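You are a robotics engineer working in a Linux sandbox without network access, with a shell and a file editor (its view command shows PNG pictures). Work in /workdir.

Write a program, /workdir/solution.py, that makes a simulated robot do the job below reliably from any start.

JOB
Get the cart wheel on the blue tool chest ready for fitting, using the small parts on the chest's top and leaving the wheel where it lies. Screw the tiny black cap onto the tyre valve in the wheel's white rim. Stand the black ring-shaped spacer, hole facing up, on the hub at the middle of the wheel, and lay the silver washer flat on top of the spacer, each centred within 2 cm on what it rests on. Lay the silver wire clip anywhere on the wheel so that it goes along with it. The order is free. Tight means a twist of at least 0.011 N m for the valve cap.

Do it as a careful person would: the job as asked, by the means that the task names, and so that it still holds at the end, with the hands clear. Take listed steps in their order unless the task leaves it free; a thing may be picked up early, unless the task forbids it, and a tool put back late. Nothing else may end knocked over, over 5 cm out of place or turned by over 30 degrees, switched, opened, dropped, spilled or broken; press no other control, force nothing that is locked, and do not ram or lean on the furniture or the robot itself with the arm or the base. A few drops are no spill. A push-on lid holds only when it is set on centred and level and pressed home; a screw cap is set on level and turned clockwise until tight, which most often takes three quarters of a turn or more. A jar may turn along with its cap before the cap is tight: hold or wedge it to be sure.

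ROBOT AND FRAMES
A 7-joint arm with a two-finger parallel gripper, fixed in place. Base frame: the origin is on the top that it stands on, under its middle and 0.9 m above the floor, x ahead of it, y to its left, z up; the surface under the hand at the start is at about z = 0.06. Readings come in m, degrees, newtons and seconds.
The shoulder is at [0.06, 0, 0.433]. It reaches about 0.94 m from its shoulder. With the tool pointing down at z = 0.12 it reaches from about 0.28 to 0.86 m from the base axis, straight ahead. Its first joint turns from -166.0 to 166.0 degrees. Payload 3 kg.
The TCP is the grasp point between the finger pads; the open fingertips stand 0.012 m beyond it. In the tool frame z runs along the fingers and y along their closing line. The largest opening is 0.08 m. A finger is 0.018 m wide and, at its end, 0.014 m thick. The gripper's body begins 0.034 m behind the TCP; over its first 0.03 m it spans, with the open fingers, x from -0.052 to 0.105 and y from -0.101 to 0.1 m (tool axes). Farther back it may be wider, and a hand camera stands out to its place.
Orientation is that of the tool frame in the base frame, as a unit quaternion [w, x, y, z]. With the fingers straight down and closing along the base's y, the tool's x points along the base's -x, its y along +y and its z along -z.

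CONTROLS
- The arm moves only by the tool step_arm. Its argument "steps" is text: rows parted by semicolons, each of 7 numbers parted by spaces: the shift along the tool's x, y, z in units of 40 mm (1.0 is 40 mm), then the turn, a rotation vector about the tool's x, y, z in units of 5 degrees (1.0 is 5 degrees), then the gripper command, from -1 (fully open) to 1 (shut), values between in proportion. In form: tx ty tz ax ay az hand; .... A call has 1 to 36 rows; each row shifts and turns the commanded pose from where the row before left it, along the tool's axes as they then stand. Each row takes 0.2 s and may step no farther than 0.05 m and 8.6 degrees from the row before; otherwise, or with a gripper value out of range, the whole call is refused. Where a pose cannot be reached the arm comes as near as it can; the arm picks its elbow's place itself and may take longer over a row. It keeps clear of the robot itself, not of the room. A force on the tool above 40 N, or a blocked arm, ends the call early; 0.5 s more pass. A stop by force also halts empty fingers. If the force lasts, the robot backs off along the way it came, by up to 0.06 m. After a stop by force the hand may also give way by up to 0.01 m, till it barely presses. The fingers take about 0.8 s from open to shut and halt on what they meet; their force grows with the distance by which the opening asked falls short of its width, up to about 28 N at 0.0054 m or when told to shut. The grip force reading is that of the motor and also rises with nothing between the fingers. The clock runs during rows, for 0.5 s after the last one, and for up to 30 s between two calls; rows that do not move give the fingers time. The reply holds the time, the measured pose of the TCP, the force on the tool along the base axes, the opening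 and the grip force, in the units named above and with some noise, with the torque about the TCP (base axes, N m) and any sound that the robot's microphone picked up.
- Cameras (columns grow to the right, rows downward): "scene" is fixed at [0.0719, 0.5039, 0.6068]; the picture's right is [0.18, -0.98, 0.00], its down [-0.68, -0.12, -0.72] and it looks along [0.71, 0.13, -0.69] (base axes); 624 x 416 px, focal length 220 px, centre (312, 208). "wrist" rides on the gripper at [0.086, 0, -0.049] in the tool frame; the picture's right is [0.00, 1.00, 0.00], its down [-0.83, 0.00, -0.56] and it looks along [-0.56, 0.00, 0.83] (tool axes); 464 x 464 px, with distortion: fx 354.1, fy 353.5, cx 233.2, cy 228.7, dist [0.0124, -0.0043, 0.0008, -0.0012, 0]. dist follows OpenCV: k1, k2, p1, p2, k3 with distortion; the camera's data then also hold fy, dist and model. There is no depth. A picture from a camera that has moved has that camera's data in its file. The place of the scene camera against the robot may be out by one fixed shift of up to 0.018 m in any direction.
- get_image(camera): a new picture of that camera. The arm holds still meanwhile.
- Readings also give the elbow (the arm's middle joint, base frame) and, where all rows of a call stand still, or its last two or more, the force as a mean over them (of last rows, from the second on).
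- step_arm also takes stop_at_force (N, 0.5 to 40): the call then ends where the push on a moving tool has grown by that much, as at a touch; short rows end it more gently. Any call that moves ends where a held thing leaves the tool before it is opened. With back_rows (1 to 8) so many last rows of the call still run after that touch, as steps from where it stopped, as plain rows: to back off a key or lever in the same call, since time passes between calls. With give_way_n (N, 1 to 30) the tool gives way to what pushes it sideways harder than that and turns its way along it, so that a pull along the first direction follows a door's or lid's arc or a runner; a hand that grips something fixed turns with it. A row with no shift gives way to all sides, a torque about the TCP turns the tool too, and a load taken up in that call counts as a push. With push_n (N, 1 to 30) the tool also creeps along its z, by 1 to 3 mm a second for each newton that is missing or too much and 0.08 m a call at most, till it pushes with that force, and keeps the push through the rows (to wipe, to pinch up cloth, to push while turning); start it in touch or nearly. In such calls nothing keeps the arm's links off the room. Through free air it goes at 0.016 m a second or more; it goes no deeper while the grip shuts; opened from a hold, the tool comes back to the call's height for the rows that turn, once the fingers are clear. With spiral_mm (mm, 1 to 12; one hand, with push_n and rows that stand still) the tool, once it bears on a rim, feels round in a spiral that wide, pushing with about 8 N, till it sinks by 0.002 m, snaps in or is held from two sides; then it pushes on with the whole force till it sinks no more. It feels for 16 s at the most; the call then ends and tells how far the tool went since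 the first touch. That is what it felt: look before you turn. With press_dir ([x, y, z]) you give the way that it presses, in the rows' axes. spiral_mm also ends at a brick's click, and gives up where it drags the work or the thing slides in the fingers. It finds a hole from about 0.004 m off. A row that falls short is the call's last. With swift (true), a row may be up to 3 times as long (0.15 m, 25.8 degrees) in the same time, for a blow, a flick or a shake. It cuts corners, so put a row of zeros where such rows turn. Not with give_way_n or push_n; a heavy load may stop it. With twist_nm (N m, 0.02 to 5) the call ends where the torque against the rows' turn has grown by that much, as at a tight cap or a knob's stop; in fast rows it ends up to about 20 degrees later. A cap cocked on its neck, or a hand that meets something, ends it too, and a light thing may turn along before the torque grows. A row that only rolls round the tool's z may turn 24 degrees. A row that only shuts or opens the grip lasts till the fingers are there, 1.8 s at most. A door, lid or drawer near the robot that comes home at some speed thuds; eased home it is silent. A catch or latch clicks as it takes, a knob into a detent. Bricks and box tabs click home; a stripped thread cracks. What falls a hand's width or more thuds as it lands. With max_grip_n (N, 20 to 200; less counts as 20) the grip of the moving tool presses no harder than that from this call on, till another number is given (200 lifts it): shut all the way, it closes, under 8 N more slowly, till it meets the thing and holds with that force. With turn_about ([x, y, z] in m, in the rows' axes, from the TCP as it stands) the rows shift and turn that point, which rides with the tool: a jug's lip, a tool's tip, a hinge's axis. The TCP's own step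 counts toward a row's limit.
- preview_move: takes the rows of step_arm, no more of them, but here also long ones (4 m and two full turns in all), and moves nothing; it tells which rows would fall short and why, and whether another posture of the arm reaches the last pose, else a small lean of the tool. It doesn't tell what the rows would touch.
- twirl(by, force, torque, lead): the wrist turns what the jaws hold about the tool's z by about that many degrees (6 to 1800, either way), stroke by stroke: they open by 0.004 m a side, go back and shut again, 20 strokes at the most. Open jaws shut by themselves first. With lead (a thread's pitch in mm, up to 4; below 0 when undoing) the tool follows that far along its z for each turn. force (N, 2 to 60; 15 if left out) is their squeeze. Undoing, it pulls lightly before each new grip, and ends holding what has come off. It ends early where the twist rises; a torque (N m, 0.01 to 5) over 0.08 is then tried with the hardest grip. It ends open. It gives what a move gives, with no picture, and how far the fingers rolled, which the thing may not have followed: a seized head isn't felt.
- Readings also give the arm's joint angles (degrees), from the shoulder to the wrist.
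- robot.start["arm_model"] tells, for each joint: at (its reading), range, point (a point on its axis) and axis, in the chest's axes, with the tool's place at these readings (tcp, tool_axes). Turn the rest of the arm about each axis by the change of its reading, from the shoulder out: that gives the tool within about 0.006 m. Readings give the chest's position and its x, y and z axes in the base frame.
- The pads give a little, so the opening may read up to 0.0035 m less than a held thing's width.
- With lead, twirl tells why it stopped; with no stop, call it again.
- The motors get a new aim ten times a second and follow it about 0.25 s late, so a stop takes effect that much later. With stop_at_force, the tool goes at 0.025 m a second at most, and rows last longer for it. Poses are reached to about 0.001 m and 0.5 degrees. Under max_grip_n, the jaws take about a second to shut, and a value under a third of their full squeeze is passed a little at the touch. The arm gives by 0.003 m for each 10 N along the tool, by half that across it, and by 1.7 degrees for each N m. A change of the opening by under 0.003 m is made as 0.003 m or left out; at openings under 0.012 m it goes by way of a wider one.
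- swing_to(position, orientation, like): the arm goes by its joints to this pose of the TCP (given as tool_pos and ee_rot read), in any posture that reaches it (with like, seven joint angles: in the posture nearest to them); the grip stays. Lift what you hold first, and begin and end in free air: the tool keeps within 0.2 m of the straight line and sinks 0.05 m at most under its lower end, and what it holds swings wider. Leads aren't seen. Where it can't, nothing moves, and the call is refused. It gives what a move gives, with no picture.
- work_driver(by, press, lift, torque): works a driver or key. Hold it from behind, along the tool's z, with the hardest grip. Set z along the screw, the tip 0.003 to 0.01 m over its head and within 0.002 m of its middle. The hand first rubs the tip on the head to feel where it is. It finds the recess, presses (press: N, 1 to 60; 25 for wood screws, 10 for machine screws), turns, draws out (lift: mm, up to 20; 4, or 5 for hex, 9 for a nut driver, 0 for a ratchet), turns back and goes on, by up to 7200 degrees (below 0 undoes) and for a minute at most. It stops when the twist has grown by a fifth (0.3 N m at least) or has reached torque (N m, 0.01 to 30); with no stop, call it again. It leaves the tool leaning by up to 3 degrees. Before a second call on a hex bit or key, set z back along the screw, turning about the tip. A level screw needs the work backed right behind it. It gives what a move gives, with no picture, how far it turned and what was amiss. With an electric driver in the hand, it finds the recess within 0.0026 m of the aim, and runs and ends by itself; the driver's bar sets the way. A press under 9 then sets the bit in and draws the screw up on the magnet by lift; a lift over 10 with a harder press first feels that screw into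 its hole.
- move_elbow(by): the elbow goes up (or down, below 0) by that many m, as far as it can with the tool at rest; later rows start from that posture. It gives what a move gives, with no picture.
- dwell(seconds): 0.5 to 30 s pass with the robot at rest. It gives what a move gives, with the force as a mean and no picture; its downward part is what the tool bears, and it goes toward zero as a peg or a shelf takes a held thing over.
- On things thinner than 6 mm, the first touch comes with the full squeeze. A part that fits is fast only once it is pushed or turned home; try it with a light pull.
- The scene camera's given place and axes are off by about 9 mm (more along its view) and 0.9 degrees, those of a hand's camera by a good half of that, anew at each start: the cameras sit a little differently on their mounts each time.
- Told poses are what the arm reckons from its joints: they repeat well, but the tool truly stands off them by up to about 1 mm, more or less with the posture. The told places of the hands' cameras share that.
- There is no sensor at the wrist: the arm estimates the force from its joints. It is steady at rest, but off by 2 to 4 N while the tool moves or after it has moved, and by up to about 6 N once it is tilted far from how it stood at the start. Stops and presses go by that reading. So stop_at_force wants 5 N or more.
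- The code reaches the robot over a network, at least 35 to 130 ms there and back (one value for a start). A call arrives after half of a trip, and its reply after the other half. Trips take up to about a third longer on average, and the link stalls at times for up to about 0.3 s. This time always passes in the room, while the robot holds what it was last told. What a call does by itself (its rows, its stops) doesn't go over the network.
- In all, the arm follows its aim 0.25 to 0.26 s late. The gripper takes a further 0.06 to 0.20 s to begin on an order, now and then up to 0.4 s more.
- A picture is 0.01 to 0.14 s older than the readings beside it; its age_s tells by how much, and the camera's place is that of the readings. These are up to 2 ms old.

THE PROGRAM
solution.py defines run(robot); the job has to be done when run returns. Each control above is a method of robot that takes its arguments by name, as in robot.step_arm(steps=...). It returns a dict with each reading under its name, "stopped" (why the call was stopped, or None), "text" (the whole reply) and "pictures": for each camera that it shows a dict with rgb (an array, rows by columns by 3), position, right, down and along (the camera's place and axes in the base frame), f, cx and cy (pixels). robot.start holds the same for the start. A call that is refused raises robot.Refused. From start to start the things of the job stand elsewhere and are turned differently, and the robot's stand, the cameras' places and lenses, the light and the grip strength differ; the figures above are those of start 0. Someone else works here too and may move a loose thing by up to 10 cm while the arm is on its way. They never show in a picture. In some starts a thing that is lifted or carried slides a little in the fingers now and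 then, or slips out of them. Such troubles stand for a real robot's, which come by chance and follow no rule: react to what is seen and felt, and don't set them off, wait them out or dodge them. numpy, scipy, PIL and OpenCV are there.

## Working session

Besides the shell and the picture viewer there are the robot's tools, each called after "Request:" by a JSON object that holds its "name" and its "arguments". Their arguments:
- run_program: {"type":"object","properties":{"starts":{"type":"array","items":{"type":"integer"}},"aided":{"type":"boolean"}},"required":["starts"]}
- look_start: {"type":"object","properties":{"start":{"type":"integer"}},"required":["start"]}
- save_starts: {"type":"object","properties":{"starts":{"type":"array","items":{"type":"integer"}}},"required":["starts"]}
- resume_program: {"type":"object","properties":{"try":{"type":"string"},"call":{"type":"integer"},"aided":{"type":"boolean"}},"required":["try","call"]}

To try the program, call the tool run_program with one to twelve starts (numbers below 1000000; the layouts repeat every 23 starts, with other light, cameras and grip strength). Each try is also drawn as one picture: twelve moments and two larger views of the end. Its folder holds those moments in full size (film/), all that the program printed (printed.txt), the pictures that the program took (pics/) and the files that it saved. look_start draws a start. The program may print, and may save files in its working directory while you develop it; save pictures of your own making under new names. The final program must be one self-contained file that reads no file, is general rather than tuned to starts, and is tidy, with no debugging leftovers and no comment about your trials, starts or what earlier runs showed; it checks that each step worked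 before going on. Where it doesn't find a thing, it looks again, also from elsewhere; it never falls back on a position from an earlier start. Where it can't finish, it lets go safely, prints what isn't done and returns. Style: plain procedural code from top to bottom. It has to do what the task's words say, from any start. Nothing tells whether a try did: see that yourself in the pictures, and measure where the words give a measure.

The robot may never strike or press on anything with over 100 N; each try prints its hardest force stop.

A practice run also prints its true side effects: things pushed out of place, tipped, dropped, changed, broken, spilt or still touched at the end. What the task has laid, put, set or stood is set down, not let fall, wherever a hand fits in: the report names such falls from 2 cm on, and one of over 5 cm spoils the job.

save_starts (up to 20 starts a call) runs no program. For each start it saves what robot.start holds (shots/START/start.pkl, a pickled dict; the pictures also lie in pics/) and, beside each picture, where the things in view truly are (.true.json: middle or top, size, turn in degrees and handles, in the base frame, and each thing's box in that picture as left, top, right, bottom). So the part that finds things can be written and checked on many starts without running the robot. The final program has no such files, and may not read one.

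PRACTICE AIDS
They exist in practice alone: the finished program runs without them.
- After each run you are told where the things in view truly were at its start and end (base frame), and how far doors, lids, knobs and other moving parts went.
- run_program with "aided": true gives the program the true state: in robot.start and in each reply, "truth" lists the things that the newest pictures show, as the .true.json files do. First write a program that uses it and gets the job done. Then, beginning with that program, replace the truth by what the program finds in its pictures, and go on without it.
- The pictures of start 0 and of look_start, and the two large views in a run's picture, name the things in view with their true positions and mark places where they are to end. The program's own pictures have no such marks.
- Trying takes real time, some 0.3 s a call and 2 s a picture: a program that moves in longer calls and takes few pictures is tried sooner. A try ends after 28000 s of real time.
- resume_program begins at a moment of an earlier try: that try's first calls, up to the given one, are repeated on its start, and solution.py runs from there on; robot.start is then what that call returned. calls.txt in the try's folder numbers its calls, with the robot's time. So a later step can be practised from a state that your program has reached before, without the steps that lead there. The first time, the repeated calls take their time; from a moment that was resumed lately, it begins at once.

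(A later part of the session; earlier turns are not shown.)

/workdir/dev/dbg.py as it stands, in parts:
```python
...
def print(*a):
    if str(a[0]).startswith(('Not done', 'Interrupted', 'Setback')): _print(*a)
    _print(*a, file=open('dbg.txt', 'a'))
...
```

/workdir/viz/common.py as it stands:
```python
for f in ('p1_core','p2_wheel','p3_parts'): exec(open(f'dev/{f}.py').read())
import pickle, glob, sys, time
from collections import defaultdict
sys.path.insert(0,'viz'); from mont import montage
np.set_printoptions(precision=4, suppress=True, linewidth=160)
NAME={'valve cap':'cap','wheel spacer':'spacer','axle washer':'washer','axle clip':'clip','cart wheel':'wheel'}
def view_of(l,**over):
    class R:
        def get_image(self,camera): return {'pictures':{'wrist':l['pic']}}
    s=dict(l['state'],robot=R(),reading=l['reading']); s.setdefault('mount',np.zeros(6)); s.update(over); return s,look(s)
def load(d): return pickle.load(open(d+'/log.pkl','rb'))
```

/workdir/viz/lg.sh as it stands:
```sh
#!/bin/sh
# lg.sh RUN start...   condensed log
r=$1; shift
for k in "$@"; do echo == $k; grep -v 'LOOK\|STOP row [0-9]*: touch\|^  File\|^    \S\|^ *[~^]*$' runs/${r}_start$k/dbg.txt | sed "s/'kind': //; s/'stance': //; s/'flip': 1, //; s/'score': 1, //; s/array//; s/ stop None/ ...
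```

Request:
{"name": "run_program", "arguments": {"starts": [57,58,59,61,63,64,68,71], "aided": true}}

```text
start 57: the program ran to its end; ended at 2532 s after 1041 calls; force stops 0; side effects: none; picture: runs/053_start57/film.png
truly, at the start (base frame, m): cart wheel middle [0.402, 0.286, 0.103], turned 63.0 degrees; wheel spacer middle [0.627, 0.549, 0.071], turned 159.0 degrees; axle washer middle [0.666, 0.512, 0.061], turned 42.0 degrees; axle clip middle [0.707, 0.405, 0.061], turned 135.0 degrees; valve cap middle [0.509, 0.566, 0.066], turned 135.0 degrees; top tool chest drawer middle [0.467, 0.452, -0.03], slid to 0.0 (shut 0.0, open 0.375)
truly, at the end (base frame, m): cart wheel middle [0.402, 0.286, 0.103], turned 63.0 degrees; wheel spacer middle [0.402, 0.287, 0.154], turned 156.0 degrees; axle washer middle [0.682, 0.435, 0.061], turned -96.0 degrees; axle clip middle [0.511, 0.33, 0.146], turned -159.0 degrees; valve cap middle [0.425, 0.332, 0.132], turned 170.0 degrees; top tool chest drawer middle [0.467, 0.452, -0.03], slid to 0.0 (shut 0.0, open 0.375); second tool chest drawer middle [0.467, 0.452, -0.126], slid to 0.0 (shut 0.0, open 0.375)
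truly, parts that move: top tool chest drawer slides from 0 (shut) to 375 (open) mm: 0 at the start, 0 to 0 on the way, 0 at the end; second tool chest drawer slides from 0 (shut) to 375 (open) mm: 0 at the start, 0 to 0 on the way, 0 at the end; third tool chest drawer slides from 0 (shut) to 375 (open) mm: 0 at the start, 0 to 0 on the way, 0 at the end; fourth tool chest drawer slides from 0 (shut) to 375 (open) mm: 0 at the start, 0 to 0 on the way, 0 at the end
Setback with the cap: it is not in the fingers.
Setback with the spacer: a move was stopped in row 4: the held thing left the tool.
Setback with the washer: it is not in the fingers.
Setback with the washer: it was not found.
Setback with the washer: it was not found.
Setback with the washer: it was not found.
Setback with the clip: it is not in the fingers.
Setback with the clip: it is not in the fingers.
Not done: the washer is not in its place (it was not found).

start 58: the program ran to its end; ended at 1484 s after 552 calls; force stops 0; side effects: spacer tipped; picture: runs/053_start58/film.png
truly, at the start (base frame, m): cart wheel middle [0.438, 0.354, 0.103], turned 135.0 degrees; wheel spacer middle [0.639, 0.596, 0.071], turned -168.0 degrees; axle washer middle [0.681, 0.523, 0.061], turned 23.0 degrees; axle clip middle [0.671, 0.441, 0.061], turned 135.0 degrees; valve cap middle [0.474, 0.601, 0.066], turned 135.0 degrees
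truly, at the end (base frame, m): cart wheel middle [0.438, 0.354, 0.103], turned 135.0 degrees; wheel spacer middle [0.438, 0.354, 0.154], turned -35.0 degrees; axle washer middle [0.438, 0.355, 0.166], turned 16.0 degrees; axle clip middle [0.554, 0.392, 0.146], turned 20.0 degrees; valve cap middle [0.401, 0.39, 0.132], turned 95.0 degrees; top tool chest drawer middle [0.432, 0.488, -0.03], slid to 0.0 (shut 0.0, open 0.375)
truly, parts that move: top tool chest drawer slides from 0 (shut) to 375 (open) mm: 0 at the start, 0 to 0 on the way, 0 at the end
Setback with the cap: it is not in the fingers.
Setback with the spacer: it is not in the fingers.
Setback with the spacer: it is not in the fingers.
Setback with the washer: it is not in the fingers.
Setback with the clip: there is no room to grip it.

start 59: the program ran to its end; ended at 623 s after 240 calls; force stops 0; side effects: none; picture: runs/053_start59/film.png
truly, at the start (base frame, m): cart wheel middle [0.451, -0.155, 0.103], turned -14.0 degrees; wheel spacer middle [0.723, -0.031, 0.071], turned 98.0 degrees; axle washer middle [0.753, -0.085, 0.061], turned -126.0 degrees; valve cap middle [0.71, 0.04, 0.066], turned 90.0 degrees
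truly, at the end (base frame, m): cart wheel middle [0.451, -0.155, 0.103], turned -14.0 degrees; wheel spacer middle [0.451, -0.155, 0.154], turned 99.0 degrees; axle washer middle [0.452, -0.156, 0.166], turned -118.0 degrees; axle clip middle [0.57, -0.184, 0.146], turned -12.0 degrees; valve cap middle [0.502, -0.167, 0.132], turned -56.0 degrees; top tool chest drawer middle [0.6, -0.01, -0.03], slid to 0.0 (shut 0.0, open 0.375); second tool chest drawer middle [0.6, -0.01, -0.126], slid to 0.0 (shut 0.0, open 0.375)
truly, parts that move: top tool chest drawer slides from 0 (shut) to 375 (open) mm: 0 at the start, 0 to 0 on the way, 0 at the end; second tool chest drawer slides from 0 (shut) to 375 (open) mm: 0 at the start, 0 to 0 on the way, 0 at the end; third tool chest drawer slides from 0 (shut) to 375 (open) mm: 0 at the start, 0 to 0 on the way, 0 at the end; fourth tool chest drawer slides from 0 (shut) to 375 (open) mm: 0 at the start, 0 to 0 on the way, 0 at the end
Setback with the cap: it is not in the fingers.
Setback with the spacer: it is not in the fingers.
Setback with the washer: it is not in the fingers.

start 61: the program ran to its end; ended at 1214 s after 605 calls; force stops 0; side effects: valve cap tipped; picture: runs/053_start61/film.png
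truly, at the start (base frame, m): cart wheel middle [0.439, -0.176, 0.103], turned 85.0 degrees; wheel spacer middle [0.732, -0.076, 0.071], turned -90.0 degrees; axle washer middle [0.778, -0.234, 0.061], turned -177.0 degrees; axle clip middle [0.736, -0.213, 0.061], turned 90.0 degrees; valve cap middle [0.71, 0.04, 0.066], turned 90.0 degrees; top tool chest drawer middle [0.6, -0.01, -0.03], slid to 0.0 (shut 0.0, open 0.375)
truly, at the end (base frame, m): cart wheel middle [0.439, -0.176, 0.103], turned 85.0 degrees; wheel spacer middle [0.439, -0.176, 0.154], turned -80.0 degrees; axle washer middle [0.439, -0.177, 0.166], turned -176.0 degrees; axle clip middle [0.559, -0.195, 0.146], turned -7.0 degrees; top tool chest drawer middle [0.6, -0.01, -0.03], slid to 0.0 (shut 0.0, open 0.375)
truly, parts that move: top tool chest drawer slides from 0 (shut) to 375 (open) mm: 0 at the start, 0 to 0 on the way, 0 at the end; second tool chest drawer slides from 0 (shut) to 375 (open) mm: 0 at the start, 0 to 0 on the way, 0 at the end; third tool chest drawer slides from 0 (shut) to 375 (open) mm: 0 at the start, 0 to 0 on the way, 0 at the end; fourth tool chest drawer slides from 0 (shut) to 375 (open) mm: 0 at the start, 0 to 0 on the way, 0 at the end
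Setback with the cap: it is not in the fingers.
Setback with the cap: it is not in the fingers.
Setback with the cap: it was not found.
Setback with the cap: it was not found.
Setback with the spacer: it is not in the fingers.
Setback with the spacer: it is not in the fingers.
Setback with the washer: it is not in the fingers.
Not done: the cap is not in its place (it was not found).

start 63: the program ran to its end; ended at 9499 s after 3756 calls; force stops 0; side effects: valve cap tipped; picture: runs/053_start63/film.png
truly, at the start (base frame, m): cart wheel middle [0.448, -0.127, 0.103], turned -37.0 degrees; wheel spacer middle [0.714, -0.042, 0.071], turned 33.0 degrees; axle washer middle [0.726, -0.154, 0.061], turned 65.0 degrees; axle clip middle [0.736, -0.213, 0.061], turned 90.0 degrees
truly, at the end (base frame, m): cart wheel middle [0.448, -0.127, 0.103], turned -37.0 degrees; wheel spacer middle [0.447, -0.127, 0.154], turned -71.0 degrees; axle washer middle [0.447, -0.127, 0.166], turned 56.0 degrees; axle clip middle [0.564, -0.162, 0.146], turned -15.0 degrees; top tool chest drawer middle [0.6, -0.01, -0.03], slid to 0.0 (shut 0.0, open 0.375); second tool chest drawer middle [0.6, -0.01, -0.126], slid to 0.0 (shut 0.0, open 0.375)
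truly, parts that move: top tool chest drawer slides from 0 (shut) to 375 (open) mm: 0 at the start, 0 to 0 on the way, 0 at the end; second tool chest drawer slides from 0 (shut) to 375 (open) mm: 0 at the start, 0 to 0 on the way, 0 at the end; third tool chest drawer slides from 0 (shut) to 375 (open) mm: 0 at the start, 0 to 0 on the way, 0 at the end; fourth tool chest drawer slides from 0 (shut) to 375 (open) mm: 0 at the start, 0 to 0 on the way, 0 at the end
Setback with the cap: it is not in the fingers.
Setback with the cap: it is not in the fingers.
Setback with the cap: the hand met something on its way down.
Setback with the cap: it is not in the fingers.
Setback with the cap: it is not in the fingers.
Setback with the cap: it is not in the fingers.
Setback with the cap: it is not in the fingers.
Setback with the cap: it is not in the fingers.
Setback with the cap: it is not in the fingers.
Setback with the cap: it is not in the fingers.
Setback with the cap: it is not in the fingers.
Setback with the cap: it is not in the fingers.
Setback with the spacer: it is not in the fingers.
Setback with the spacer: a move was stopped in row 4: the held thing left the tool.
Setback with the washer: it is not in the fingers.
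Setback with the washer: another part had to be moved first.
Setback with the spacer: a move was stopped in row 4: the held thing left the tool.
Setback with the spacer: a move was stopped in row 6: the held thing left the tool.
Setback with the clip: it is not in the fingers.
Not done: the cap is not in its place (it is not in the fingers).

start 64: the program ran to its end; ended at 10231 s after 3943 calls; force stops 0; side effects: valve cap tipped; picture: runs/053_start64/film.png
truly, at the start (base frame, m): cart wheel middle [0.447, -0.016, 0.103], turned 96.0 degrees; wheel spacer middle [0.782, 0.003, 0.071], turned -145.0 degrees; axle washer middle [0.708, -0.029, 0.061], turned -44.0 degrees; axle clip middle [0.736, -0.163, 0.061], turned 90.0 degrees
truly, at the end (base frame, m): cart wheel middle [0.447, -0.016, 0.103], turned 96.0 degrees; wheel spacer middle [0.447, -0.017, 0.154], turned -145.0 degrees; axle washer middle [0.448, -0.017, 0.166], turned -44.0 degrees; axle clip middle [0.553, -0.076, 0.146], turned -28.0 degrees; top tool chest drawer middle [0.6, 0.04, -0.03], slid to 0.0 (shut 0.0, open 0.375); second tool chest drawer middle [0.6, 0.04, -0.126], slid to 0.0 (shut 0.0, open 0.375)
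truly, parts that move: top tool chest drawer slides from 0 (shut) to 375 (open) mm: 0 at the start, 0 to 0 on the way, 0 at the end; second tool chest drawer slides from 0 (shut) to 375 (open) mm: 0 at the start, 0 to 0 on the way, 0 at the end; third tool chest drawer slides from 0 (shut) to 375 (open) mm: 0 at the start, 0 to 0 on the way, 0 at the end; fourth tool chest drawer slides from 0 (shut) to 375 (open) mm: 0 at the start, 0 to 0 on the way, 0 at the end
Setback with the cap: it is not in the fingers.
Setback with the cap: it is not in the fingers.
Setback with the cap: it is not in the fingers.
Setback with the cap: it is not in the fingers.
Setback with the cap: it is not in the fingers.
Setback with the cap: the hand met something on its way down.
Setback with the cap: it is not in the fingers.
Setback with the cap: it is not in the fingers.
Setback with the cap: it is not in the fingers.
Setback with the cap: it is not in the fingers.
Setback with the cap: it is not in the fingers.
Setback with the cap: it is not in the fingers.
Setback with the spacer: it is not in the fingers.
Setback with the clip: it is not in the fingers.
Not done: the cap is not in its place (it is not in the fingers).

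start 68: the program ran to its end; ended at 782 s after 305 calls; force stops 0; side effects: none; picture: runs/053_start68/film.png
truly, at the start (base frame, m): cart wheel middle [0.474, 0.318, 0.103], turned 135.0 degrees; wheel spacer middle [0.697, 0.569, 0.071], turned -68.0 degrees; axle washer middle [0.684, 0.51, 0.061], turned 88.0 degrees; axle clip middle [0.707, 0.405, 0.061], turned 135.0 degrees
truly, at the end (base frame, m): cart wheel middle [0.474, 0.318, 0.103], turned 135.0 degrees; wheel spacer middle [0.474, 0.318, 0.154], turned -81.0 degrees; axle washer middle [0.475, 0.319, 0.166], turned -78.0 degrees; axle clip middle [0.589, 0.356, 0.146], turned 21.0 degrees; valve cap middle [0.437, 0.355, 0.132], turned 168.0 degrees; top tool chest drawer middle [0.467, 0.452, -0.03], slid to 0.0 (shut 0.0, open 0.375); second tool chest drawer middle [0.467, 0.452, -0.126], slid to 0.0 (shut 0.0, open 0.375)
truly, parts that move: top tool chest drawer slides from 0 (shut) to 375 (open) mm: 0 at the start, 0 to 0 on the way, 0 at the end; second tool chest drawer slides from 0 (shut) to 375 (open) mm: 0 at the start, 0 to 0 on the way, 0 at the end; third tool chest drawer slides from 0 (shut) to 375 (open) mm: 0 at the start, 0 to 0 on the way, 0 at the end; fourth tool chest drawer slides from 0 (shut) to 375 (open) mm: 0 at the start, 0 to 0 on the way, 0 at the end
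Setback with the cap: it is not in the fingers.
Setback with the spacer: it is not in the fingers.
Setback with the washer: it is not in the fingers.

start 71: the program ran to its end; ended at 997 s after 379 calls; force stops 0; side effects: spacer tipped; picture: runs/053_start71/film.png
truly, at the start (base frame, m): cart wheel middle [0.438, 0.354, 0.103], turned 135.0 degrees; wheel spacer middle [0.523, 0.711, 0.071], turned 43.0 degrees; axle washer middle [0.677, 0.591, 0.061], turned 53.0 degrees; axle clip middle [0.671, 0.441, 0.061], turned 135.0 degrees
truly, at the end (base frame, m): cart wheel middle [0.438, 0.353, 0.103], turned 135.0 degrees; wheel spacer middle [0.439, 0.355, 0.154], turned -48.0 degrees; axle washer middle [0.729, 0.622, 0.061], turned 53.0 degrees; axle clip middle [0.554, 0.391, 0.146], turned 20.0 degrees; valve cap middle [0.401, 0.39, 0.132], turned -147.0 degrees; top tool chest drawer middle [0.432, 0.488, -0.03], slid to 0.0 (shut 0.0, open 0.375); second tool chest drawer middle [0.432, 0.488, -0.126], slid to 0.0 (shut 0.0, open 0.375)
truly, parts that move: top tool chest drawer slides from 0 (shut) to 375 (open) mm: 0 at the start, 0 to 0 on the way, 0 at the end; second tool chest drawer slides from 0 (shut) to 375 (open) mm: 0 at the start, 0 to 0 on the way, 0 at the end; third tool chest drawer slides from 0 (shut) to 375 (open) mm: 0 at the start, 0 to 0 on the way, 0 at the end; fourth tool chest drawer slides from 0 (shut) to 375 (open) mm: 0 at the start, 0 to 0 on the way, 0 at the end
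Setback with the cap: it is not in the fingers.
Setback with the spacer: it is not in the fingers.
Setback with the washer: there is no room to grip it.
Setback with the washer: there is no room to grip it.
Setback with the washer: there is no room to grip it.
Not done: the washer is not in its place (there is no room to grip it).
```

```bash
cd /workdir; W=200 sh viz/lg.sh 053 57 | grep -v 'feel\|twirl\|spiral\|wheel check\|^changes' | sed -n 1,75p
```

```text
== 57
chest [ 0.5345  0.3843 45.    ]
SEEN 13 review t=49 spacer[627 549  11]/0/159 washer[666 512   1]/0/42 clip[707 405   1]/90/135
review set() False spacer 0.13 [0.0035 0.0062 0.    ] washer 0.20 [0.0115 0.0093 0.022 ]
  82.4 gripped | pos [0.5092 0.5663 0.0738] ang [232.  -0.] w 0.0092
INJECT at row 6 of 10
  86.5 step_arm STOP None {'heard': 'thud'}
  86.5 FAILED cap it is not in the fingers | pos [0.4245 0.3314 0.1562] ang [232.   0.] w 0.0190
Setback with the cap: it is not in the fingers.
SEEN 18 review t=94 spacer[627 549  11]/0/159 washer[666 512   1]/0/42 clip[707 405   1]/90/135
review set() False spacer 0.15 [0.0045 0.0067 0.    ] washer 0.21 [0.0093 0.0095 0.022 ]
SEEN 23 examine t=122 spacer[627 549  11]/0/159 washer[666 512   1]/0/42 clip[707 405   1]/90/135 cap[485 434   5]/90/-124
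examined [493. 429.   0.] [('cap', 0.51), ('washer', 0.13), ('clip', 0.24), ('spacer', 0.26)] cap lying [485.4 433.4   4.6] 150 0
slide cap [  0.4887   0.4393   0.0752  60.4829 -39.    ] [0.0123 0.0218 0.     0.     0.    ] 0.1701289702741563
 159.8 drawn | pos [0.5004 0.4604 0.0745] ang [ 60. -39.] w 0.0115
SEEN 28 examine t=174 spacer[627 549  11]/0/159 washer[666 512   1]/0/42 clip[707 405   1]/90/135 cap[498 454   5]/90/-119
SEEN 31 examine t=187 spacer[627 549  11]/0/159 washer[666 512   1]/0/42 clip[707 405   1]/90/135 cap[498 454   5]/90/-119
examined [504. 451.   0.] [('cap', 0.55), ('washer', 0.11), ('clip', 0.2), ('spacer', 0.14)] cap lying [498.4 452.9   4.6] 152 0
shift cap [  0.4987   0.4535   0.0745 242.      18.    ] 0 [0.0024 0.     0.0097] 0.012 -> [  0.557    0.52     0.0745 242.      18.    ]
 213.7 gripped | pos [0.4984 0.4542 0.0735] ang [242.  18.] w 0.0115
 219.2 touch -0.0011 | pos [0.5571 0.5202 0.0734] ang [242.  18.] w 0.0112 stop row 6: touch
SEEN 33 examine t=226 spacer[627 549  11]/0/159 washer[666 512   1]/0/42 clip[707 405   1]/90/135 cap[558 519   5]/90/-118
SEEN 35 examine t=235 spacer[627 549  11]/0/159 washer[666 512   1]/0/42 clip[707 405   1]/90/135 cap[558 519   5]/90/-118
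examined [565. 516.   0.] [('cap', 0.39), ('washer', 0.1), ('clip', 0.13), ('spacer', 0.1)] cap lying [557.6 519.1   4.6] 152 0
shift cap [  0.5614   0.5171   0.0752 152.      30.    ] -78 [0.0016 0.     0.0113] 0.0095 -> [  0.5483   0.5238   0.0723 152.     -48.    ]
 259.3 gripped | pos [0.5613 0.5172 0.0741] ang [152.  30.] w 0.0092
 266.4 touch 0.0021 | pos [0.5487 0.5245 0.0744] ang [152. -48.] w 0.0090 stop row 4: touch
SEEN 38 examine t=275 spacer[627 549  11]/0/159 washer[666 512   1]/0/42 clip[707 405   1]/90/135 cap[556 521   6]/180/-179
SEEN 39 examine t=279 spacer[627 549  11]/0/159 washer[666 512   1]/0/42 clip[707 405   1]/90/135 cap[556 521   6]/180/-179
examined [555. 517.   0.] [('cap', 0.58), ('washer', 0.09), ('clip', 0.07), ('spacer', 0.08)] cap inverted [555.6 520.4   5.9] -7.0 0
shift cap [  0.5514   0.526    0.0749 126.3956 -48.    ] 76 [-0.002   0.      0.0113] 0.0095 -> [  0.5625   0.5154   0.0737 146.3956  28.    ]
 307.4 gripped | pos [0.5516 0.5267 0.0744] ang [126. -48.] w 0.0085
 314.0 touch 0.0012 | pos [0.5628 0.5154 0.0749] ang [147.  28.] w 0.0085 stop row 4: touch
SEEN 43 examine t=325 spacer[627 549  11]/0/159 washer[666 512   1]/0/42 clip[707 405   1]/90/135 cap[558 516   5]/90/-124
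examined [565. 511.   0.] [('cap', 0.41), ('washer', 0.11), ('clip', 0.13), ('spacer', 0.11)] cap lying [558.4 514.9   4.6] 147 0
shift cap [  0.5534   0.5181   0.0749 147.     -48.    ] 76 [-0.0037  0.      0.0113] 0.0095 -> [  0.5638   0.5147   0.0741 147.      28.    ]
 359.4 gripped | pos [0.553  0.5182 0.0746] ang [147. -48.] w 0.0092
 366.6 touch 0.0008 | pos [0.5641 0.5141 0.0749] ang [147.  28.] w 0.0090 stop row 5: touch
SEEN 48 examine t=375 spacer[627 549  11]/0/159 washer[666 512   1]/0/42 clip[707 405   1]/90/135 cap[559 517   6]/0/179
SEEN 51 examine t=389 spacer[627 549  11]/0/159 washer[666 512   1]/0/42 clip[707 405   1]/90/135 cap[559 517   6]/0/179
examined [561. 519.   0.] [('cap', 0.52), ('washer', 0.1), ('clip', 0.1), ('spacer', 0.1)] cap upright [558.9 516.9   5.9] -7.0 0
 407.8 gripped | pos [0.5584 0.5166 0.0732] ang [226.   0.] w 0.0088
 414.2 touch -0.0053 | pos [0.4248 0.3319 0.1416] ang [226.   0.] w 0.0083 stop row 8: touch
  418.5 step_arm STOP row 10: it sank and bears again, or is held from two sides {'the tool went since the first touch': [0.0004, 0.0004, 0.0]}
SEEN 53 review t=584 spacer[627 549  11]/0/159 washer[666 512   1]/0/42 clip[707 405   1]/90/135 cap[425 332  72]/0/170
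review {'cap'} True spacer 0.15 [0.0052 0.0055 0.    ] washer 0.20 [0.0113 0.0088 0.022 ]
 614.7 gripped | pos [0.626  0.5497 0.0739] ang [224.  -2.] w 0.0225
INJECT at row 5 of 13
  617.6 step_arm STOP row 4: the held thing left the tool {}
 617.6 FAILED spacer a move was stopped in row 4: the held thing left the tool | pos [0.5765 0.4911 0.1168] ang [224.  -3.] w 0.0000 stop row 4: the held thing left the tool
Setback with the spacer: a move was stopped in row 4: the held thing left the tool.
SEEN 58 review t=625 spacer[615 536  11]/0/156 washer[666 512   1]/0/42 clip[707 405   1]/90/135 cap[425 332  72]/0/170
review {'cap'} True spacer 0.16 [0.0055 0.0058 0.    ] washer 0.18 [0.0115 0.0095 0.022 ]
SEEN 63 examine t=654 spacer[615 536  11]/0/156 washer[666 512   1]/0/42 clip[707 405   1]/90/135
examined [612. 534.   0.] [('washer', 0.14), ('clip', 0.17), ('spacer', 0.65)] spacer upright [614.9 535.1  10.9] -7.0 0
 687.7 gripped | pos [0.6147 0.5345 0.0739] ang [224.   0.] w 0.0222
 694.7 touch 0.0003 | pos [0.4013 0.2858 0.1567] ang [224.   0.] w 0.0222 stop row 5: touch
SEEN 68 review t=698 spacer[402 287  94]/0/156 washer[666 512   1]/0/42 clip[707 405   1]/90/135 cap[425 332  72]/0/170
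review {'cap', 'spacer'} True spacer 0.70 [0.0005 0.001  0.    ] washer 0.40 [0.0005 0.0035 0.022 ]
 732.2 gripped | pos [0.6669 0.5127 0.072 ] ang [220.  -4.] w 0.0285
INJECT at row 8 of 13
 735.6 FAILED washer it is not in the fingers | pos [0.4026 0.2852 0.1846] ang [220.  -4.] w 0.0405
Setback with the washer: it is not in the fingers.
SEEN 73 review t=744 spacer[402 287  94]/0/156 washer[689 433  14]/90/-44 clip[707 405   1]/90/135 cap[425 332  72]/0/170
review {'cap', 'spacer'} True spacer 0.71 [0.0005 0.0012 0.    ] washer 0.40 [-0.0005  0.0028  0.022 ]
SEEN 78 examine t=769 spacer[402 287  94]/0/156 washer[689 433  14]/90/-44 clip[707 405   1]/90/135
SEEN 79 examine t=774 spacer[402 287  94]/0/156 washer[689 433  14]/90/-44 clip[707 405   1]/90/135
examined [408. 448.   0.] [('washer', 0.05), ('clip', 0.14)] washer upright [388.6 459.6   0.9] -7.0 0
SEEN 83 examine t=798 spacer[402 287  94]/0/156 washer[689 433  14]/90/-44 clip[707 405   1]/90/135
examined [466. 436.   0.] [('washer', 0.08), ('clip', 0.21)] clip upright [475.4 428.1   1.2] 155 90
SEEN 87 examine t=822 spacer[402 287  94]/0/156 washer[689 433  14]/90/-44 clip[707 405   1]/90/135
examined [522. 384.   0.] [('washer', 0.08), ('clip', 0.25)] clip upright [510.4 404.6   1.2] 320 90
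SEEN 91 examine t=848 spacer[402 287  94]/0/156 washer[689 433  14]/90/-44 clip[707 405   1]/90/135
examined [271. 232.  81.] [('washer', -0.0)] washer upright [252.  245.8  85.9] -7.0 0
SEEN 96 examine t=872 spacer[402 287  94]/0/156 washer[689 433  14]/90/-44 clip[707 405   1]/90/135
```

```bash
cd /workdir && for k in 61 63 64; do W=190 sh viz/lg.sh 053 $k | grep -v 'feel\|twirl\|spiral\|wheel check\|^changes' | sed -n 1,26p; done
```

```text
== 61
chest [ 0.603  -0.1098  0.    ]
SEEN 13 review t=50 spacer[732 -76  11]/0/-90
review set() False spacer 0.11 [0.0065 0.     0.    ] washer 0.19 [ 0.014  -0.0063  0.022 ]
  84.4 gripped | pos [0.711  0.0406 0.0737] ang [184.  -0.] w 0.0095
INJECT at row 6 of 12
  88.2 FAILED cap it is not in the fingers | pos [ 0.4429 -0.123   0.1558] ang [184.  -0.] w 0.0196
Setback with the cap: it is not in the fingers.
SEEN 18 review t=95 spacer[732 -76  11]/0/-90
review set() False spacer 0.12 [ 0.0063 -0.0003  0.    ] washer 0.20 [ 0.014 -0.007  0.022]
SEEN 23 examine t=121 spacer[732 -76  11]/0/-90 cap[ 596 -161    5]/90/106
examined [545. -54.   0.] [('cap', 0.09), ('washer', 0.04), ('clip', 0.09), ('spacer', 0.07)] cap upright [538.8 -41.8   5.7] -7.0 0
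SEEN 27 examine t=146 spacer[732 -76  11]/0/-90
examined [ 352. -286.   82.] [('cap', 0.02)] cap lying [ 340.5 -295.8   86.5] 133 0
SEEN 31 examine t=168 spacer[732 -76  11]/0/-90
examined [ 437. -175.   82.] [('cap', 0.19)] cap lying [ 438.5 -175.8   86.5] 7 0
SEEN 36 examine t=193 spacer[732 -76  11]/0/-90 cap[ 596 -161    5]/90/106
SEEN 39 examine t=206 spacer[732 -76  11]/0/-90 clip[ 736 -213    1]/90/90 cap[ 596 -161    5]/90/106
examined [ 602. -163.    0.] [('cap', 0.14), ('washer', 0.07), ('clip', 0.08), ('spacer', 0.06)] cap lying [ 599.  -160.8    4.5] 88 0
SEEN 45 examine t=236 spacer[732 -76  11]/0/-90 cap[ 596 -161    5]/90/106
SEEN 47 examine t=246 spacer[732 -76  11]/0/-90 washer[ 778 -234    1]/0/-177 clip[ 736 -213    1]/90/90
examined [713. -88.   0.] [('cap', 0.14), ('washer', 0.07), ('clip', 0.07), ('spacer', 0.07)] cap lying [718.5 -80.1   4.5] 75 0
shift cap [ 0.4385 -0.1758  0.1542  7.      0.    ] 0 [-0.      0.      0.0078] 0.0095 -> [0.619  0.0492 0.0722 7.     0.    ]
 329.5 gripped | pos [ 0.4385 -0.1757  0.1547] ang [ 7. -0.] w 0.0000
 329.5 FAILED cap it is not in the fingers | pos [ 0.4385 -0.1757  0.1547] ang [ 7. -0.] w 0.0000
Setback with the cap: it is not in the fingers.
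== 63
chest [ 0.5983 -0.1067  0.    ]
SEEN 13 review t=51 spacer[714 -42  11]/0/33
review set() False spacer 0.16 [0.0062 0.0048 0.    ] washer 0.20 [0.0045 0.013  0.022 ]
  84.3 gripped | pos [0.7107 0.0409 0.0743] ang [183.   0.] w 0.0094
INJECT at row 1 of 11
  88.4 FAILED cap it is not in the fingers | pos [ 0.491  -0.1585  0.1553] ang [184.  -0.] w 0.0192
Setback with the cap: it is not in the fingers.
SEEN 18 review t=96 spacer[714 -42  11]/0/33
review set() False spacer 0.17 [0.0063 0.005  0.    ] washer 0.20 [0.0045 0.0127 0.022 ]
SEEN 23 examine t=124 spacer[714 -42  11]/0/33
examined [514.  99.   0.] [('washer', 0.05), ('cap', 0.06), ('spacer', 0.06), ('clip', 0.08)] cap lying [507.4 102.1   4.8] 155 0
SEEN 27 examine t=151 spacer[714 -42  11]/0/33
examined [532.  87.   0.] [('washer', 0.03), ('cap', 0.04), ('spacer', 0.04), ('clip', 0.12)] cap upright [528.4  92.1   6. ] -7.0 0
SEEN 31 examine t=177 spacer[714 -42  11]/0/33 cap[576 -42   5]/90/161
examined [512.  56.   0.] [('washer', 0.03), ('cap', 0.07), ('spacer', 0.06), ('clip', 0.11)] cap lying [504.4  57.6   4.8] 92 0
SEEN 35 examine t=202 spacer[714 -42  11]/0/33
examined [ 308. -112.   82.] [('cap', 0.04)] cap lying [ 297.3 -119.9   89.8] 97 0
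SEEN 39 examine t=226 spacer[714 -42  11]/0/33
examined [312. -99.  83.] [('cap', 0.06)] cap lying [300.8 -90.2  89.8] 83 0
SEEN 44 examine t=251 spacer[663 -41  11]/0/33 washer[ 726 -154    1]/0/65 cap[576 -42   5]/90/161
SEEN 47 examine t=267 spacer[658 -41  11]/0/33 washer[ 726 -154    1]/0/65 clip[ 736 -213    1]/90/90
examined [707. -60.   0.] [('washer', 0.04), ('cap', 0.06), ('spacer', 0.09), ('clip', 0.15)] cap lying [699.7 -51.7   4.8] 0 0
SEEN 51 examine t=292 spacer[658 -41  11]/0/33
examined [ 547. -265.    0.] [('washer', 0.07), ('cap', 0.16), ('spacer', 0.1), ('clip', 0.22)] cap lying [ 537.4 -270.4    4.8] 32 0
SEEN 53 examine t=311 spacer[658 -41  11]/0/33 washer[ 726 -154    1]/0/65 cap[576 -42   5]/90/161
== 64
chest [ 0.6003 -0.056   0.    ]
SEEN 13 review t=54 spacer[782   3  11]/0/-145 washer[708 -29   1]/0/-44
review set() False spacer 0.16 [0.0065 0.002  0.    ] washer 0.20 [0.0137 0.001  0.022 ]
  87.9 gripped | pos [0.7103 0.0902 0.0739] ang [188.   0.] w 0.0093
INJECT at row 3 of 11
  92.2 FAILED cap it is not in the fingers | pos [0.4402 0.036  0.1547] ang [188.  -0.] w 0.0192
Setback with the cap: it is not in the fingers.
SEEN 18 review t=100 spacer[782   3  11]/0/-145 washer[708 -29   1]/0/-44
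review set() False spacer 0.16 [0.0067 0.002  0.    ] washer 0.20 [0.0138 0.001  0.022 ]
SEEN 23 examine t=125 spacer[782   3  11]/0/-145 washer[708 -29   1]/0/-44 cap[512 122   5]/90/-104
examined [508. 149.   0.] [('washer', 0.06), ('spacer', 0.1), ('cap', 0.13), ('clip', 0.17)] cap lying [509.8 137.7   4.5] 155 0
SEEN 27 examine t=151 spacer[782   3  11]/0/-145 washer[708 -29   1]/0/-44 cap[512 122   5]/90/-104
examined [522. 128.   0.] [('washer', 0.07), ('spacer', 0.1), ('cap', 0.1), ('clip', 0.14)] cap lying [510.8 127.    4.5] 158 0
SEEN 31 examine t=176 spacer[782   3  11]/0/-145 washer[708 -29   1]/0/-44
examined [475. 150.   0.] [('washer', 0.05), ('spacer', 0.08), ('cap', 0.09), ('clip', 0.17)] cap lying [466.  152.    4.5] -5 0
SEEN 35 examine t=200 spacer[782   3  11]/0/-145 washer[708 -29   1]/0/-44
examined [310. -47.  82.] [('cap', 0.03)] cap lying [297.  -45.8  89.5] 98 0
SEEN 39 examine t=223 spacer[782   3  11]/0/-145 washer[708 -29   1]/0/-44
examined [307. -17.  83.] [('cap', 0.04)] cap lying [301.  -20.   86.5] 95 0
SEEN 44 examine t=250 spacer[782   3  11]/0/-145 washer[708 -29   1]/0/-44
SEEN 47 examine t=264 spacer[782   3  11]/0/-145 washer[708 -29   1]/0/-44 clip[ 736 -163    1]/90/90
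examined [768. -10.   0.] [('washer', 0.23), ('spacer', 0.19), ('cap', 0.22), ('clip', 0.21)] cap lying [770.   -5.3   4.5] 88 0
SEEN 51 examine t=290 spacer[782   3  11]/0/-145 washer[708 -29   1]/0/-44
examined [ 547. -165.    0.] [('washer', 0.08), ('spacer', 0.12), ('cap', 0.17), ('clip', 0.25)] cap lying [ 539.3 -154.8    4.5] 33 0
SEEN 53 examine t=308 spacer[782   3  11]/0/-145 washer[708 -29   1]/0/-44 clip[ 736 -163    1]/90/90
```

```bash
cd /workdir && for r in 026 034 035 039 040 041 044 045 047; do for d in runs/${r}_*; do [ -f $d/printed.txt ] && grep -H 'Setback\|Not done' $d/printed.txt | sed 's/runs\///; s/\/printed.txt//; s/Setback with the //' | cut -c1-100 | uniq -c; done; done; ls -d runs/026_* runs/034_* runs/035_* runs/039_* runs/040_* runs/041_* runs/044_* runs/045_* runs/047_* | wc -l
```

```text
      1 034_start200:spacer: it is not in the fingers.
      1 034_start201:Not done: the cap is not in its place (not tried).
      1 034_start201:Not done: the spacer is not in its place (not tried).
      1 034_start201:Not done: the washer is not in its place (not tried).
      1 034_start201:Not done: the clip is not in its place (not tried).
      1 034_start205:clip: a move was stopped in row 5: the held thing left the tool.
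      1 034_start205:clip: a move was stopped in row 7: the held thing left the tool.
      1 034_start207:clip: a move was stopped in row 6: the held thing left the tool.
      1 034_start208:spacer: it is not in the fingers.
      1 034_start211:spacer: it is not in the fingers.
      1 035_start206:washer: it is not in the fingers.
      1 035_start207:spacer: a move was stopped in row 5: the held thing left the tool.
      1 035_start207:spacer: a move was stopped in row 4: the held thing left the tool.
      1 035_start208:washer: a move was stopped in row 13: the held thing left the tool.
      1 035_start208:washer: another part had to be moved first.
      1 039_start256:washer: it is not in the fingers.
      1 039_start256:washer: a move was stopped in row 5: the held thing left the tool.
      1 039_start257:washer: it is not in the fingers.
      1 039_start258:washer: a move was stopped in row 2: the held thing left the tool.
      1 039_start260:spacer: a move was stopped in row 6: the held thing left the tool.
      1 040_start300:spacer: it is not in the fingers.
      1 040_start303:washer: a move was stopped in row 4: the held thing left the tool.
      1 040_start308:clip: it is not in the fingers.
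      1 040_start310:washer: it is not in the fingers.
      1 040_start311:washer: a move was stopped in row 5: the held thing left the tool.
      1 041_start314:washer: it is not in the fingers.
      1 041_start314:washer: a move was stopped in row 5: the held thing left the tool.
      1 041_start315:spacer: a move was stopped in row 5: the held thing left the tool.
      1 041_start317:cap: it did not screw down.
      1 041_start318:spacer: a move was stopped in row 5: the held thing left the tool.
      1 041_start318:washer: a move was stopped in row 9: the held thing left the tool.
      1 041_start319:spacer: it is not in the fingers.
      1 041_start321:washer: a move was stopped in row 6: the held thing left the tool.
      1 041_start321:clip: it is not in the fingers.
      1 041_start321:clip: a move was stopped in row 17: the held thing left the tool.
     10 041_start321:clip: it is not in the fingers.
      1 041_start321:Not done: the clip is not in its place (it is not in the fingers).
      1 044_start323:spacer: it is not in the fingers.
      1 044_start323:washer: a move was stopped in row 4: the held thing left the tool.
      1 044_start325:washer: it is not in the fingers.
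      1 044_start326:washer: it is not in the fingers.
      1 044_start330:spacer: it is not in the fingers.
      1 044_start331:washer: a move was stopped in row 11: the held thing left the tool.
      1 044_start332:washer: a move was stopped in row 5: the held thing left the tool.
      1 045_start333:clip: a move was stopped in row 7: the held thing left the tool.
      1 045_start336:spacer: a move was stopped in row 6: the held thing left the tool.
      1 045_start338:spacer: a move was stopped in row 4: the held thing left the tool.
      1 045_start340:spacer: it is not in the fingers.
      1 045_start341:spacer: it is not in the fingers.
      1 045_start342:spacer: a move was stopped in row 5: the held thing left the tool.
      1 045_start344:washer: it is not in the fingers.
      3 045_start344:washer: there is no room to grip it.
      1 045_start344:Not done: the washer is not in its place (there is no room to grip it).
      2 047_start207:washer: a move was stopped in row 9: the held thing left the tool.
      1 047_start344:washer: a move was stopped in row 11: the held thing left the tool.
93
```

```bash
cd /workdir && W=200 sh viz/lg.sh 053 57 | grep -v 'feel\|twirl\|spiral\|wheel check\|^changes' | sed -n '76,400p' | grep -v '^SEEN' | awk '!/^examined/ || /\[ ?6[6-9][0-9]\. +4[0-9][0-9]\./' | cut -c1-170 | head -40; W=200 sh viz/lg.sh 053 71 | grep -v 'feel\|twirl\|spiral\|wheel check\|^changes' | grep -A12 'INJECT' | tail -32 | cut -c1-170; cat viz/crop.py; cat viz/pick.py
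```

```text
examined [679. 429.   0.] [('washer', 0.12), ('clip', 0.4)] clip upright [694.6 415.4   1.2] 310 180
examined [685. 445.   0.] [('washer', 0.15), ('clip', 0.31)] clip upright [695.6 417.9   1.2] 300 180
examined [699. 480.   0.] [('washer', 0.03), ('clip', 0.09)] washer upright [700.6 484.1   0.9] -7.0 0
examined [690. 444.   0.] [('washer', 0.1), ('clip', 0.35)] clip upright [717.1 413.6   1.2] 233 180
examined [687. 450.   0.] [('washer', 0.18), ('clip', 0.35)] clip upright [698.6 419.4   1.2] 343 0
1230.0 FAILED washer it was not found | pos [0.2385 0.3268 0.248 ] ang [-37.  -5.] w 0.0800
Setback with the washer: it was not found.
review {'cap', 'spacer'} True spacer 0.70 [0.0005 0.001  0.    ] washer 0.41 [0.0005 0.0035 0.022 ]
examined [699. 454.   0.] [('washer', 0.13), ('clip', 0.24)] clip upright [700.9 429.9   1.2] 143 270
examined [691. 423.   0.] [('washer', 0.2), ('clip', 0.81)] clip upright [706.6 401.9   1.2] 45 0
examined [684. 453.   0.] [('washer', 0.1), ('clip', 0.39)] clip upright [696.9 422.6   1.2] 310 90
examined [688. 411.   0.] [('washer', 0.17), ('clip', 0.75)] clip upright [706.1 402.4   1.2] 47 0
examined [696. 442.   0.] [('washer', 0.11), ('clip', 0.37)] clip upright [698.4 419.4   1.2] 133 90
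1678.5 FAILED washer it was not found | pos [0.2374 0.3266 0.2481] ang [-37.  -5.] w 0.0800
Setback with the washer: it was not found.
review {'cap', 'spacer'} True spacer 0.71 [0.0005 0.001  0.    ] washer 0.40 [0.0007 0.0035 0.022 ]
examined [681. 427.   0.] [('washer', 0.13), ('clip', 0.42)] clip upright [694.1 415.9   1.2] 310 180
examined [693. 442.   0.] [('washer', 0.1), ('clip', 0.34)] clip upright [716.9 413.6   1.2] 235 180
examined [687. 451.   0.] [('washer', 0.18), ('clip', 0.37)] clip upright [698.9 420.6   1.2] 342 0
2154.7 FAILED washer it was not found | pos [0.2374 0.3264 0.2471] ang [-37.  -5.] w 0.0800
Setback with the washer: it was not found.
review {'cap', 'spacer'} True spacer 0.71 [0.0005 0.001  0.    ] washer 0.40 [0.0005 0.0035 0.022 ]
2197.7 gripped | pos [0.699  0.4202 0.074 ] ang [162.   0.] w 0.0020
2200.9 FAILED clip it is not in the fingers | pos [0.7036 0.4332 0.0802] ang [162.   0.] w 0.0100
Setback with the clip: it is not in the fingers.
review {'cap', 'spacer'} True spacer 0.71 [0.0005 0.001  0.    ] washer 0.42 [0.0003 0.0035 0.022 ]
examined [684. 432.   0.] [('washer', 0.87), ('clip', 0.76)] washer upright [682.1 434.9   0.9] -7.0 0
2413.0 gripped | pos [0.7065 0.4032 0.0718] ang [135.   0.] w 0.0462
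INJECT at row 3 of 11
2415.9 FAILED clip it is not in the fingers | pos [0.5133 0.3278 0.1644] ang [201.  -0.] w 0.0592
Setback with the clip: it is not in the fingers.
review {'cap', 'spacer'} True spacer 0.71 [0.0005 0.001  0.    ] washer 0.40 [0.0002 0.0032 0.022 ]
2480.0 gripped | pos [0.6558 0.381  0.0715] ang [60. -0.] w 0.0115
2485.1 touch -0.0006 | pos [0.5137 0.328  0.1568] ang [111.  -0.] w 0.0115 stop row 5: touch
review {'cap', 'clip', 'spacer'} True spacer 0.72 [0.0007 0.001  0.    ] washer 0.40 [0.     0.0035 0.022 ]
Not done: the washer is not in its place (it was not found).
INJECT at row 0 of 9
  83.9 FAILED cap it is not in the fingers | pos [0.4015 0.3904 0.1553] ang [235.   0.] w 0.0200
Setback with the cap: it is not in the fingers.
SEEN 18 review t=90 spacer[523 711  11]/0/43 washer[677 591   1]/0/53
review set() False spacer 0.15 [0.007 0.007 0.   ] washer 0.17 [0.0088 0.0105 0.022 ]
SEEN 23 examine t=114 spacer[523 711  11]/0/43 washer[677 591   1]/0/53 cap[529 521   5]/90/-145
examined [527. 525.   0.] [('washer', 0.11), ('cap', 0.4), ('clip', 0.2), ('spacer', 0.15)] cap lying [529.1 521.    5.1] 125 0
shift cap [  0.5294   0.5215   0.0751 238.0026  20.    ] 0 [0.0029 0.     0.0097] 0.014758188746606551 -> [  0.5016   0.6348   0.0751 118.0026  20.    ]
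 151.3 gripped | pos [0.5296 0.5219 0.0745] ang [238.  20.] w 0.0135
 158.8 touch -0.0005 | pos [0.5021 0.6341 0.0746] ang [118.  20.] w 0.0130 stop row 8: touch
SEEN 28 examine t=168 spacer[523 711  11]/0/43 washer[677 591   1]/0/53 cap[502 635   5]/90/96
SEEN 31 examine t=182 spacer[523 711  11]/0/43 washer[677 591   1]/0/53 cap[502 635   5]/90/96
examined [506. 637.   0.] [('washer', 0.07), ('cap', 0.41), ('clip', 0.1), ('spacer', 0.1)] cap lying [501.1 635.    5.1] 5 0
--
INJECT at row 2 of 14
 588.5 FAILED spacer it is not in the fingers | pos [0.4372 0.3523 0.1749] ang [237. -22.] w 0.0343
Setback with the spacer: it is not in the fingers.
SEEN 53 review t=595 spacer[535 675  11]/90/125 washer[677 591   1]/0/53 cap[401 390  72]/0/-147
review {'cap'} True spacer 0.15 [0.0065 0.0065 0.    ] washer 0.18 [0.0097 0.0107 0.022 ]
SEEN 58 examine t=619 spacer[535 675  11]/90/125 washer[677 591   1]/0/53
SEEN 59 examine t=624 spacer[535 675  11]/90/125 washer[677 591   1]/0/53
examined [542. 681.   0.] [('washer', 0.17), ('clip', 0.21), ('spacer', 0.4)] spacer lying [534.6 675.3  12.3] 35 0
shift spacer [ 0.5311  0.6729  0.0797 35.     30.    ] -78 [0.     0.     0.0085] 0.024 -> [  0.5156   0.618    0.077  155.     -48.    ]
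 645.6 gripped | pos [0.5308 0.672  0.0795] ang [35. 30.] w 0.0219
 654.5 touch 0.0028 | pos [0.5155 0.618  0.0798] ang [155. -48.] w 0.0216 stop row 4: touch
SEEN 63 examine t=667 spacer[521 615  11]/180/-48 washer[677 591   1]/0/53
examined [522. 612.   0.] [('washer', 0.11), ('clip', 0.15), ('spacer', 0.6)] spacer upright [521.1 615.3  11.3] -7.0 0
exec(open('viz/common.py').read())
# crop.py cols gamma kind run:tag ...   crops round the kind's true/known place
ims=[];labs=[]
for a in sys.argv[4:]:
    r,tag=a.split(':'); L=load(glob.glob('runs/%s_start%s'%tuple(r.split('_')))[0])
    for j,l in enumerate(L):
        if l['tag']!=tag and str(j) not in tag.split(','): continue
        s,v=view_of(l); kind=sys.argv[3]
        t=[t for t in l['truth'] if NAME.get(t['name'])==kind]
        p=np.array(t[0]['centre']) if t else s['parts'][kind]['pos'] if kind in s['parts'] else None
        if p is None: continue
        u=project(v,p[None])[0]; h=int((0.02 if kind=='cap' else 0.036)*354/np.linalg.norm(p-v['origin']))
        im=cv2.getRectSubPix(v['rgb'],(2*h,2*h),tuple(map(float,u)))
        im=((im[:,:,::-1].clip(0,255)/255.)**float(sys.argv[2])*255).astype(np.uint8)
        ims.append(cv2.resize(im,(200,200),interpolation=cv2.INTER_CUBIC)); labs.append('%s %d %s'%(r[4:],j,t and (t[0]['tilt'],int(t[0]['yaw']))))
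montage(ims,int(sys.argv[1]),'viz/m.png',labs)
import sys,pickle,numpy as np; sys.path.insert(0,'viz'); from mont import montage
import glob,cv2
# usage: pick.py cols gamma scale run:idx,idx ...
ims=[];labs=[]
for a in sys.argv[4:]:
    r,ii=a.split(':'); L=pickle.load(open(glob.glob('runs/%s_start%s'%tuple(r.split('_')))[0]+'/log.pkl','rb'))
    for i in ii.split(','):
        for j in ([int(i)] if i.lstrip('-').isdigit() else [k for k,l in enumerate(L) if l['tag']==i]):
            im=((L[j]['pic']['rgb'][:,:,::-1]/255.)**float(sys.argv[2])*255).astype(np.uint8)
            ims.append(cv2.resize(im,None,fx=float(sys.argv[3]),fy=float(sys.argv[3]),interpolation=cv2.INTER_AREA)); labs.append('%s %d %s'%(r,j,L[j]['tag']))
montage(ims,int(sys.argv[1]),'viz/m.png',labs)
```

```bash
cd /workdir
cat viz/common.py; python - <<'EOF'
import pickle, numpy as np
L=pickle.load(open('runs/053_start57/log.pkl','rb'))
out=[]
for i,l in enumerate(L):
    if l['tag']=='examine':
        t=[t for t in l['truth'] if t['name']=='axle washer']
        if t and np.linalg.norm(np.array(l['reading']['tool_pos'][:2])-t[0]['centre'][:2])<0.035: out.append(i)
print(out)
print([t for t in L[out[0]]['truth'] if t['name']=='axle washer'])
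EOF
```

```text
for f in ('p1_core','p2_wheel','p3_parts'): exec(open(f'dev/{f}.py').read())
import pickle, glob, sys, time
from collections import defaultdict
sys.path.insert(0,'viz'); from mont import montage
np.set_printoptions(precision=4, suppress=True, linewidth=160)
NAME={'valve cap':'cap','wheel spacer':'spacer','axle washer':'washer','axle clip':'clip','cart wheel':'wheel'}
def view_of(l,**over):
    class R:
        def get_image(self,camera): return {'pictures':{'wrist':l['pic']}}
    s=dict(l['state'],robot=R(),reading=l['reading']); s.setdefault('mount',np.zeros(6)); s.update(over); return s,look(s)
def load(d): return pickle.load(open(d+'/log.pkl','rb'))
[96, 97, 98, 99, 103, 104, 105, 106, 108, 109, 110, 111, 112, 113, 114, 115, 118, 133, 134, 135, 136, 140, 141, 142, 143, 145, 146, 147, 148, 179, 180, 181, 182, 184, 185, 186, 187, 188, 189, 190, 191, 192, 193, 194, 195, 212, 213, 214, 215, 217, 218, 219, 221, 222, 223, 224, 233, 236, 237, 238, 239, 259, 260, 261, 262, 264, 265, 266, 267, 271, 272, 273, 274, 276, 277, 278, 279, 297, 298, 299, 300, 304, 305, 306, 307, 309, 310, 311, 312, 347, 348, 349, 350, 370]
[{'name': 'axle washer', 'centre': [0.689, 0.433, 0.074], 'size': [0.03, 0.03, 0.002], 'yaw': -44.0, 'tilt': 90, 'foot_top_z': [0.054, 0.093]}]
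```

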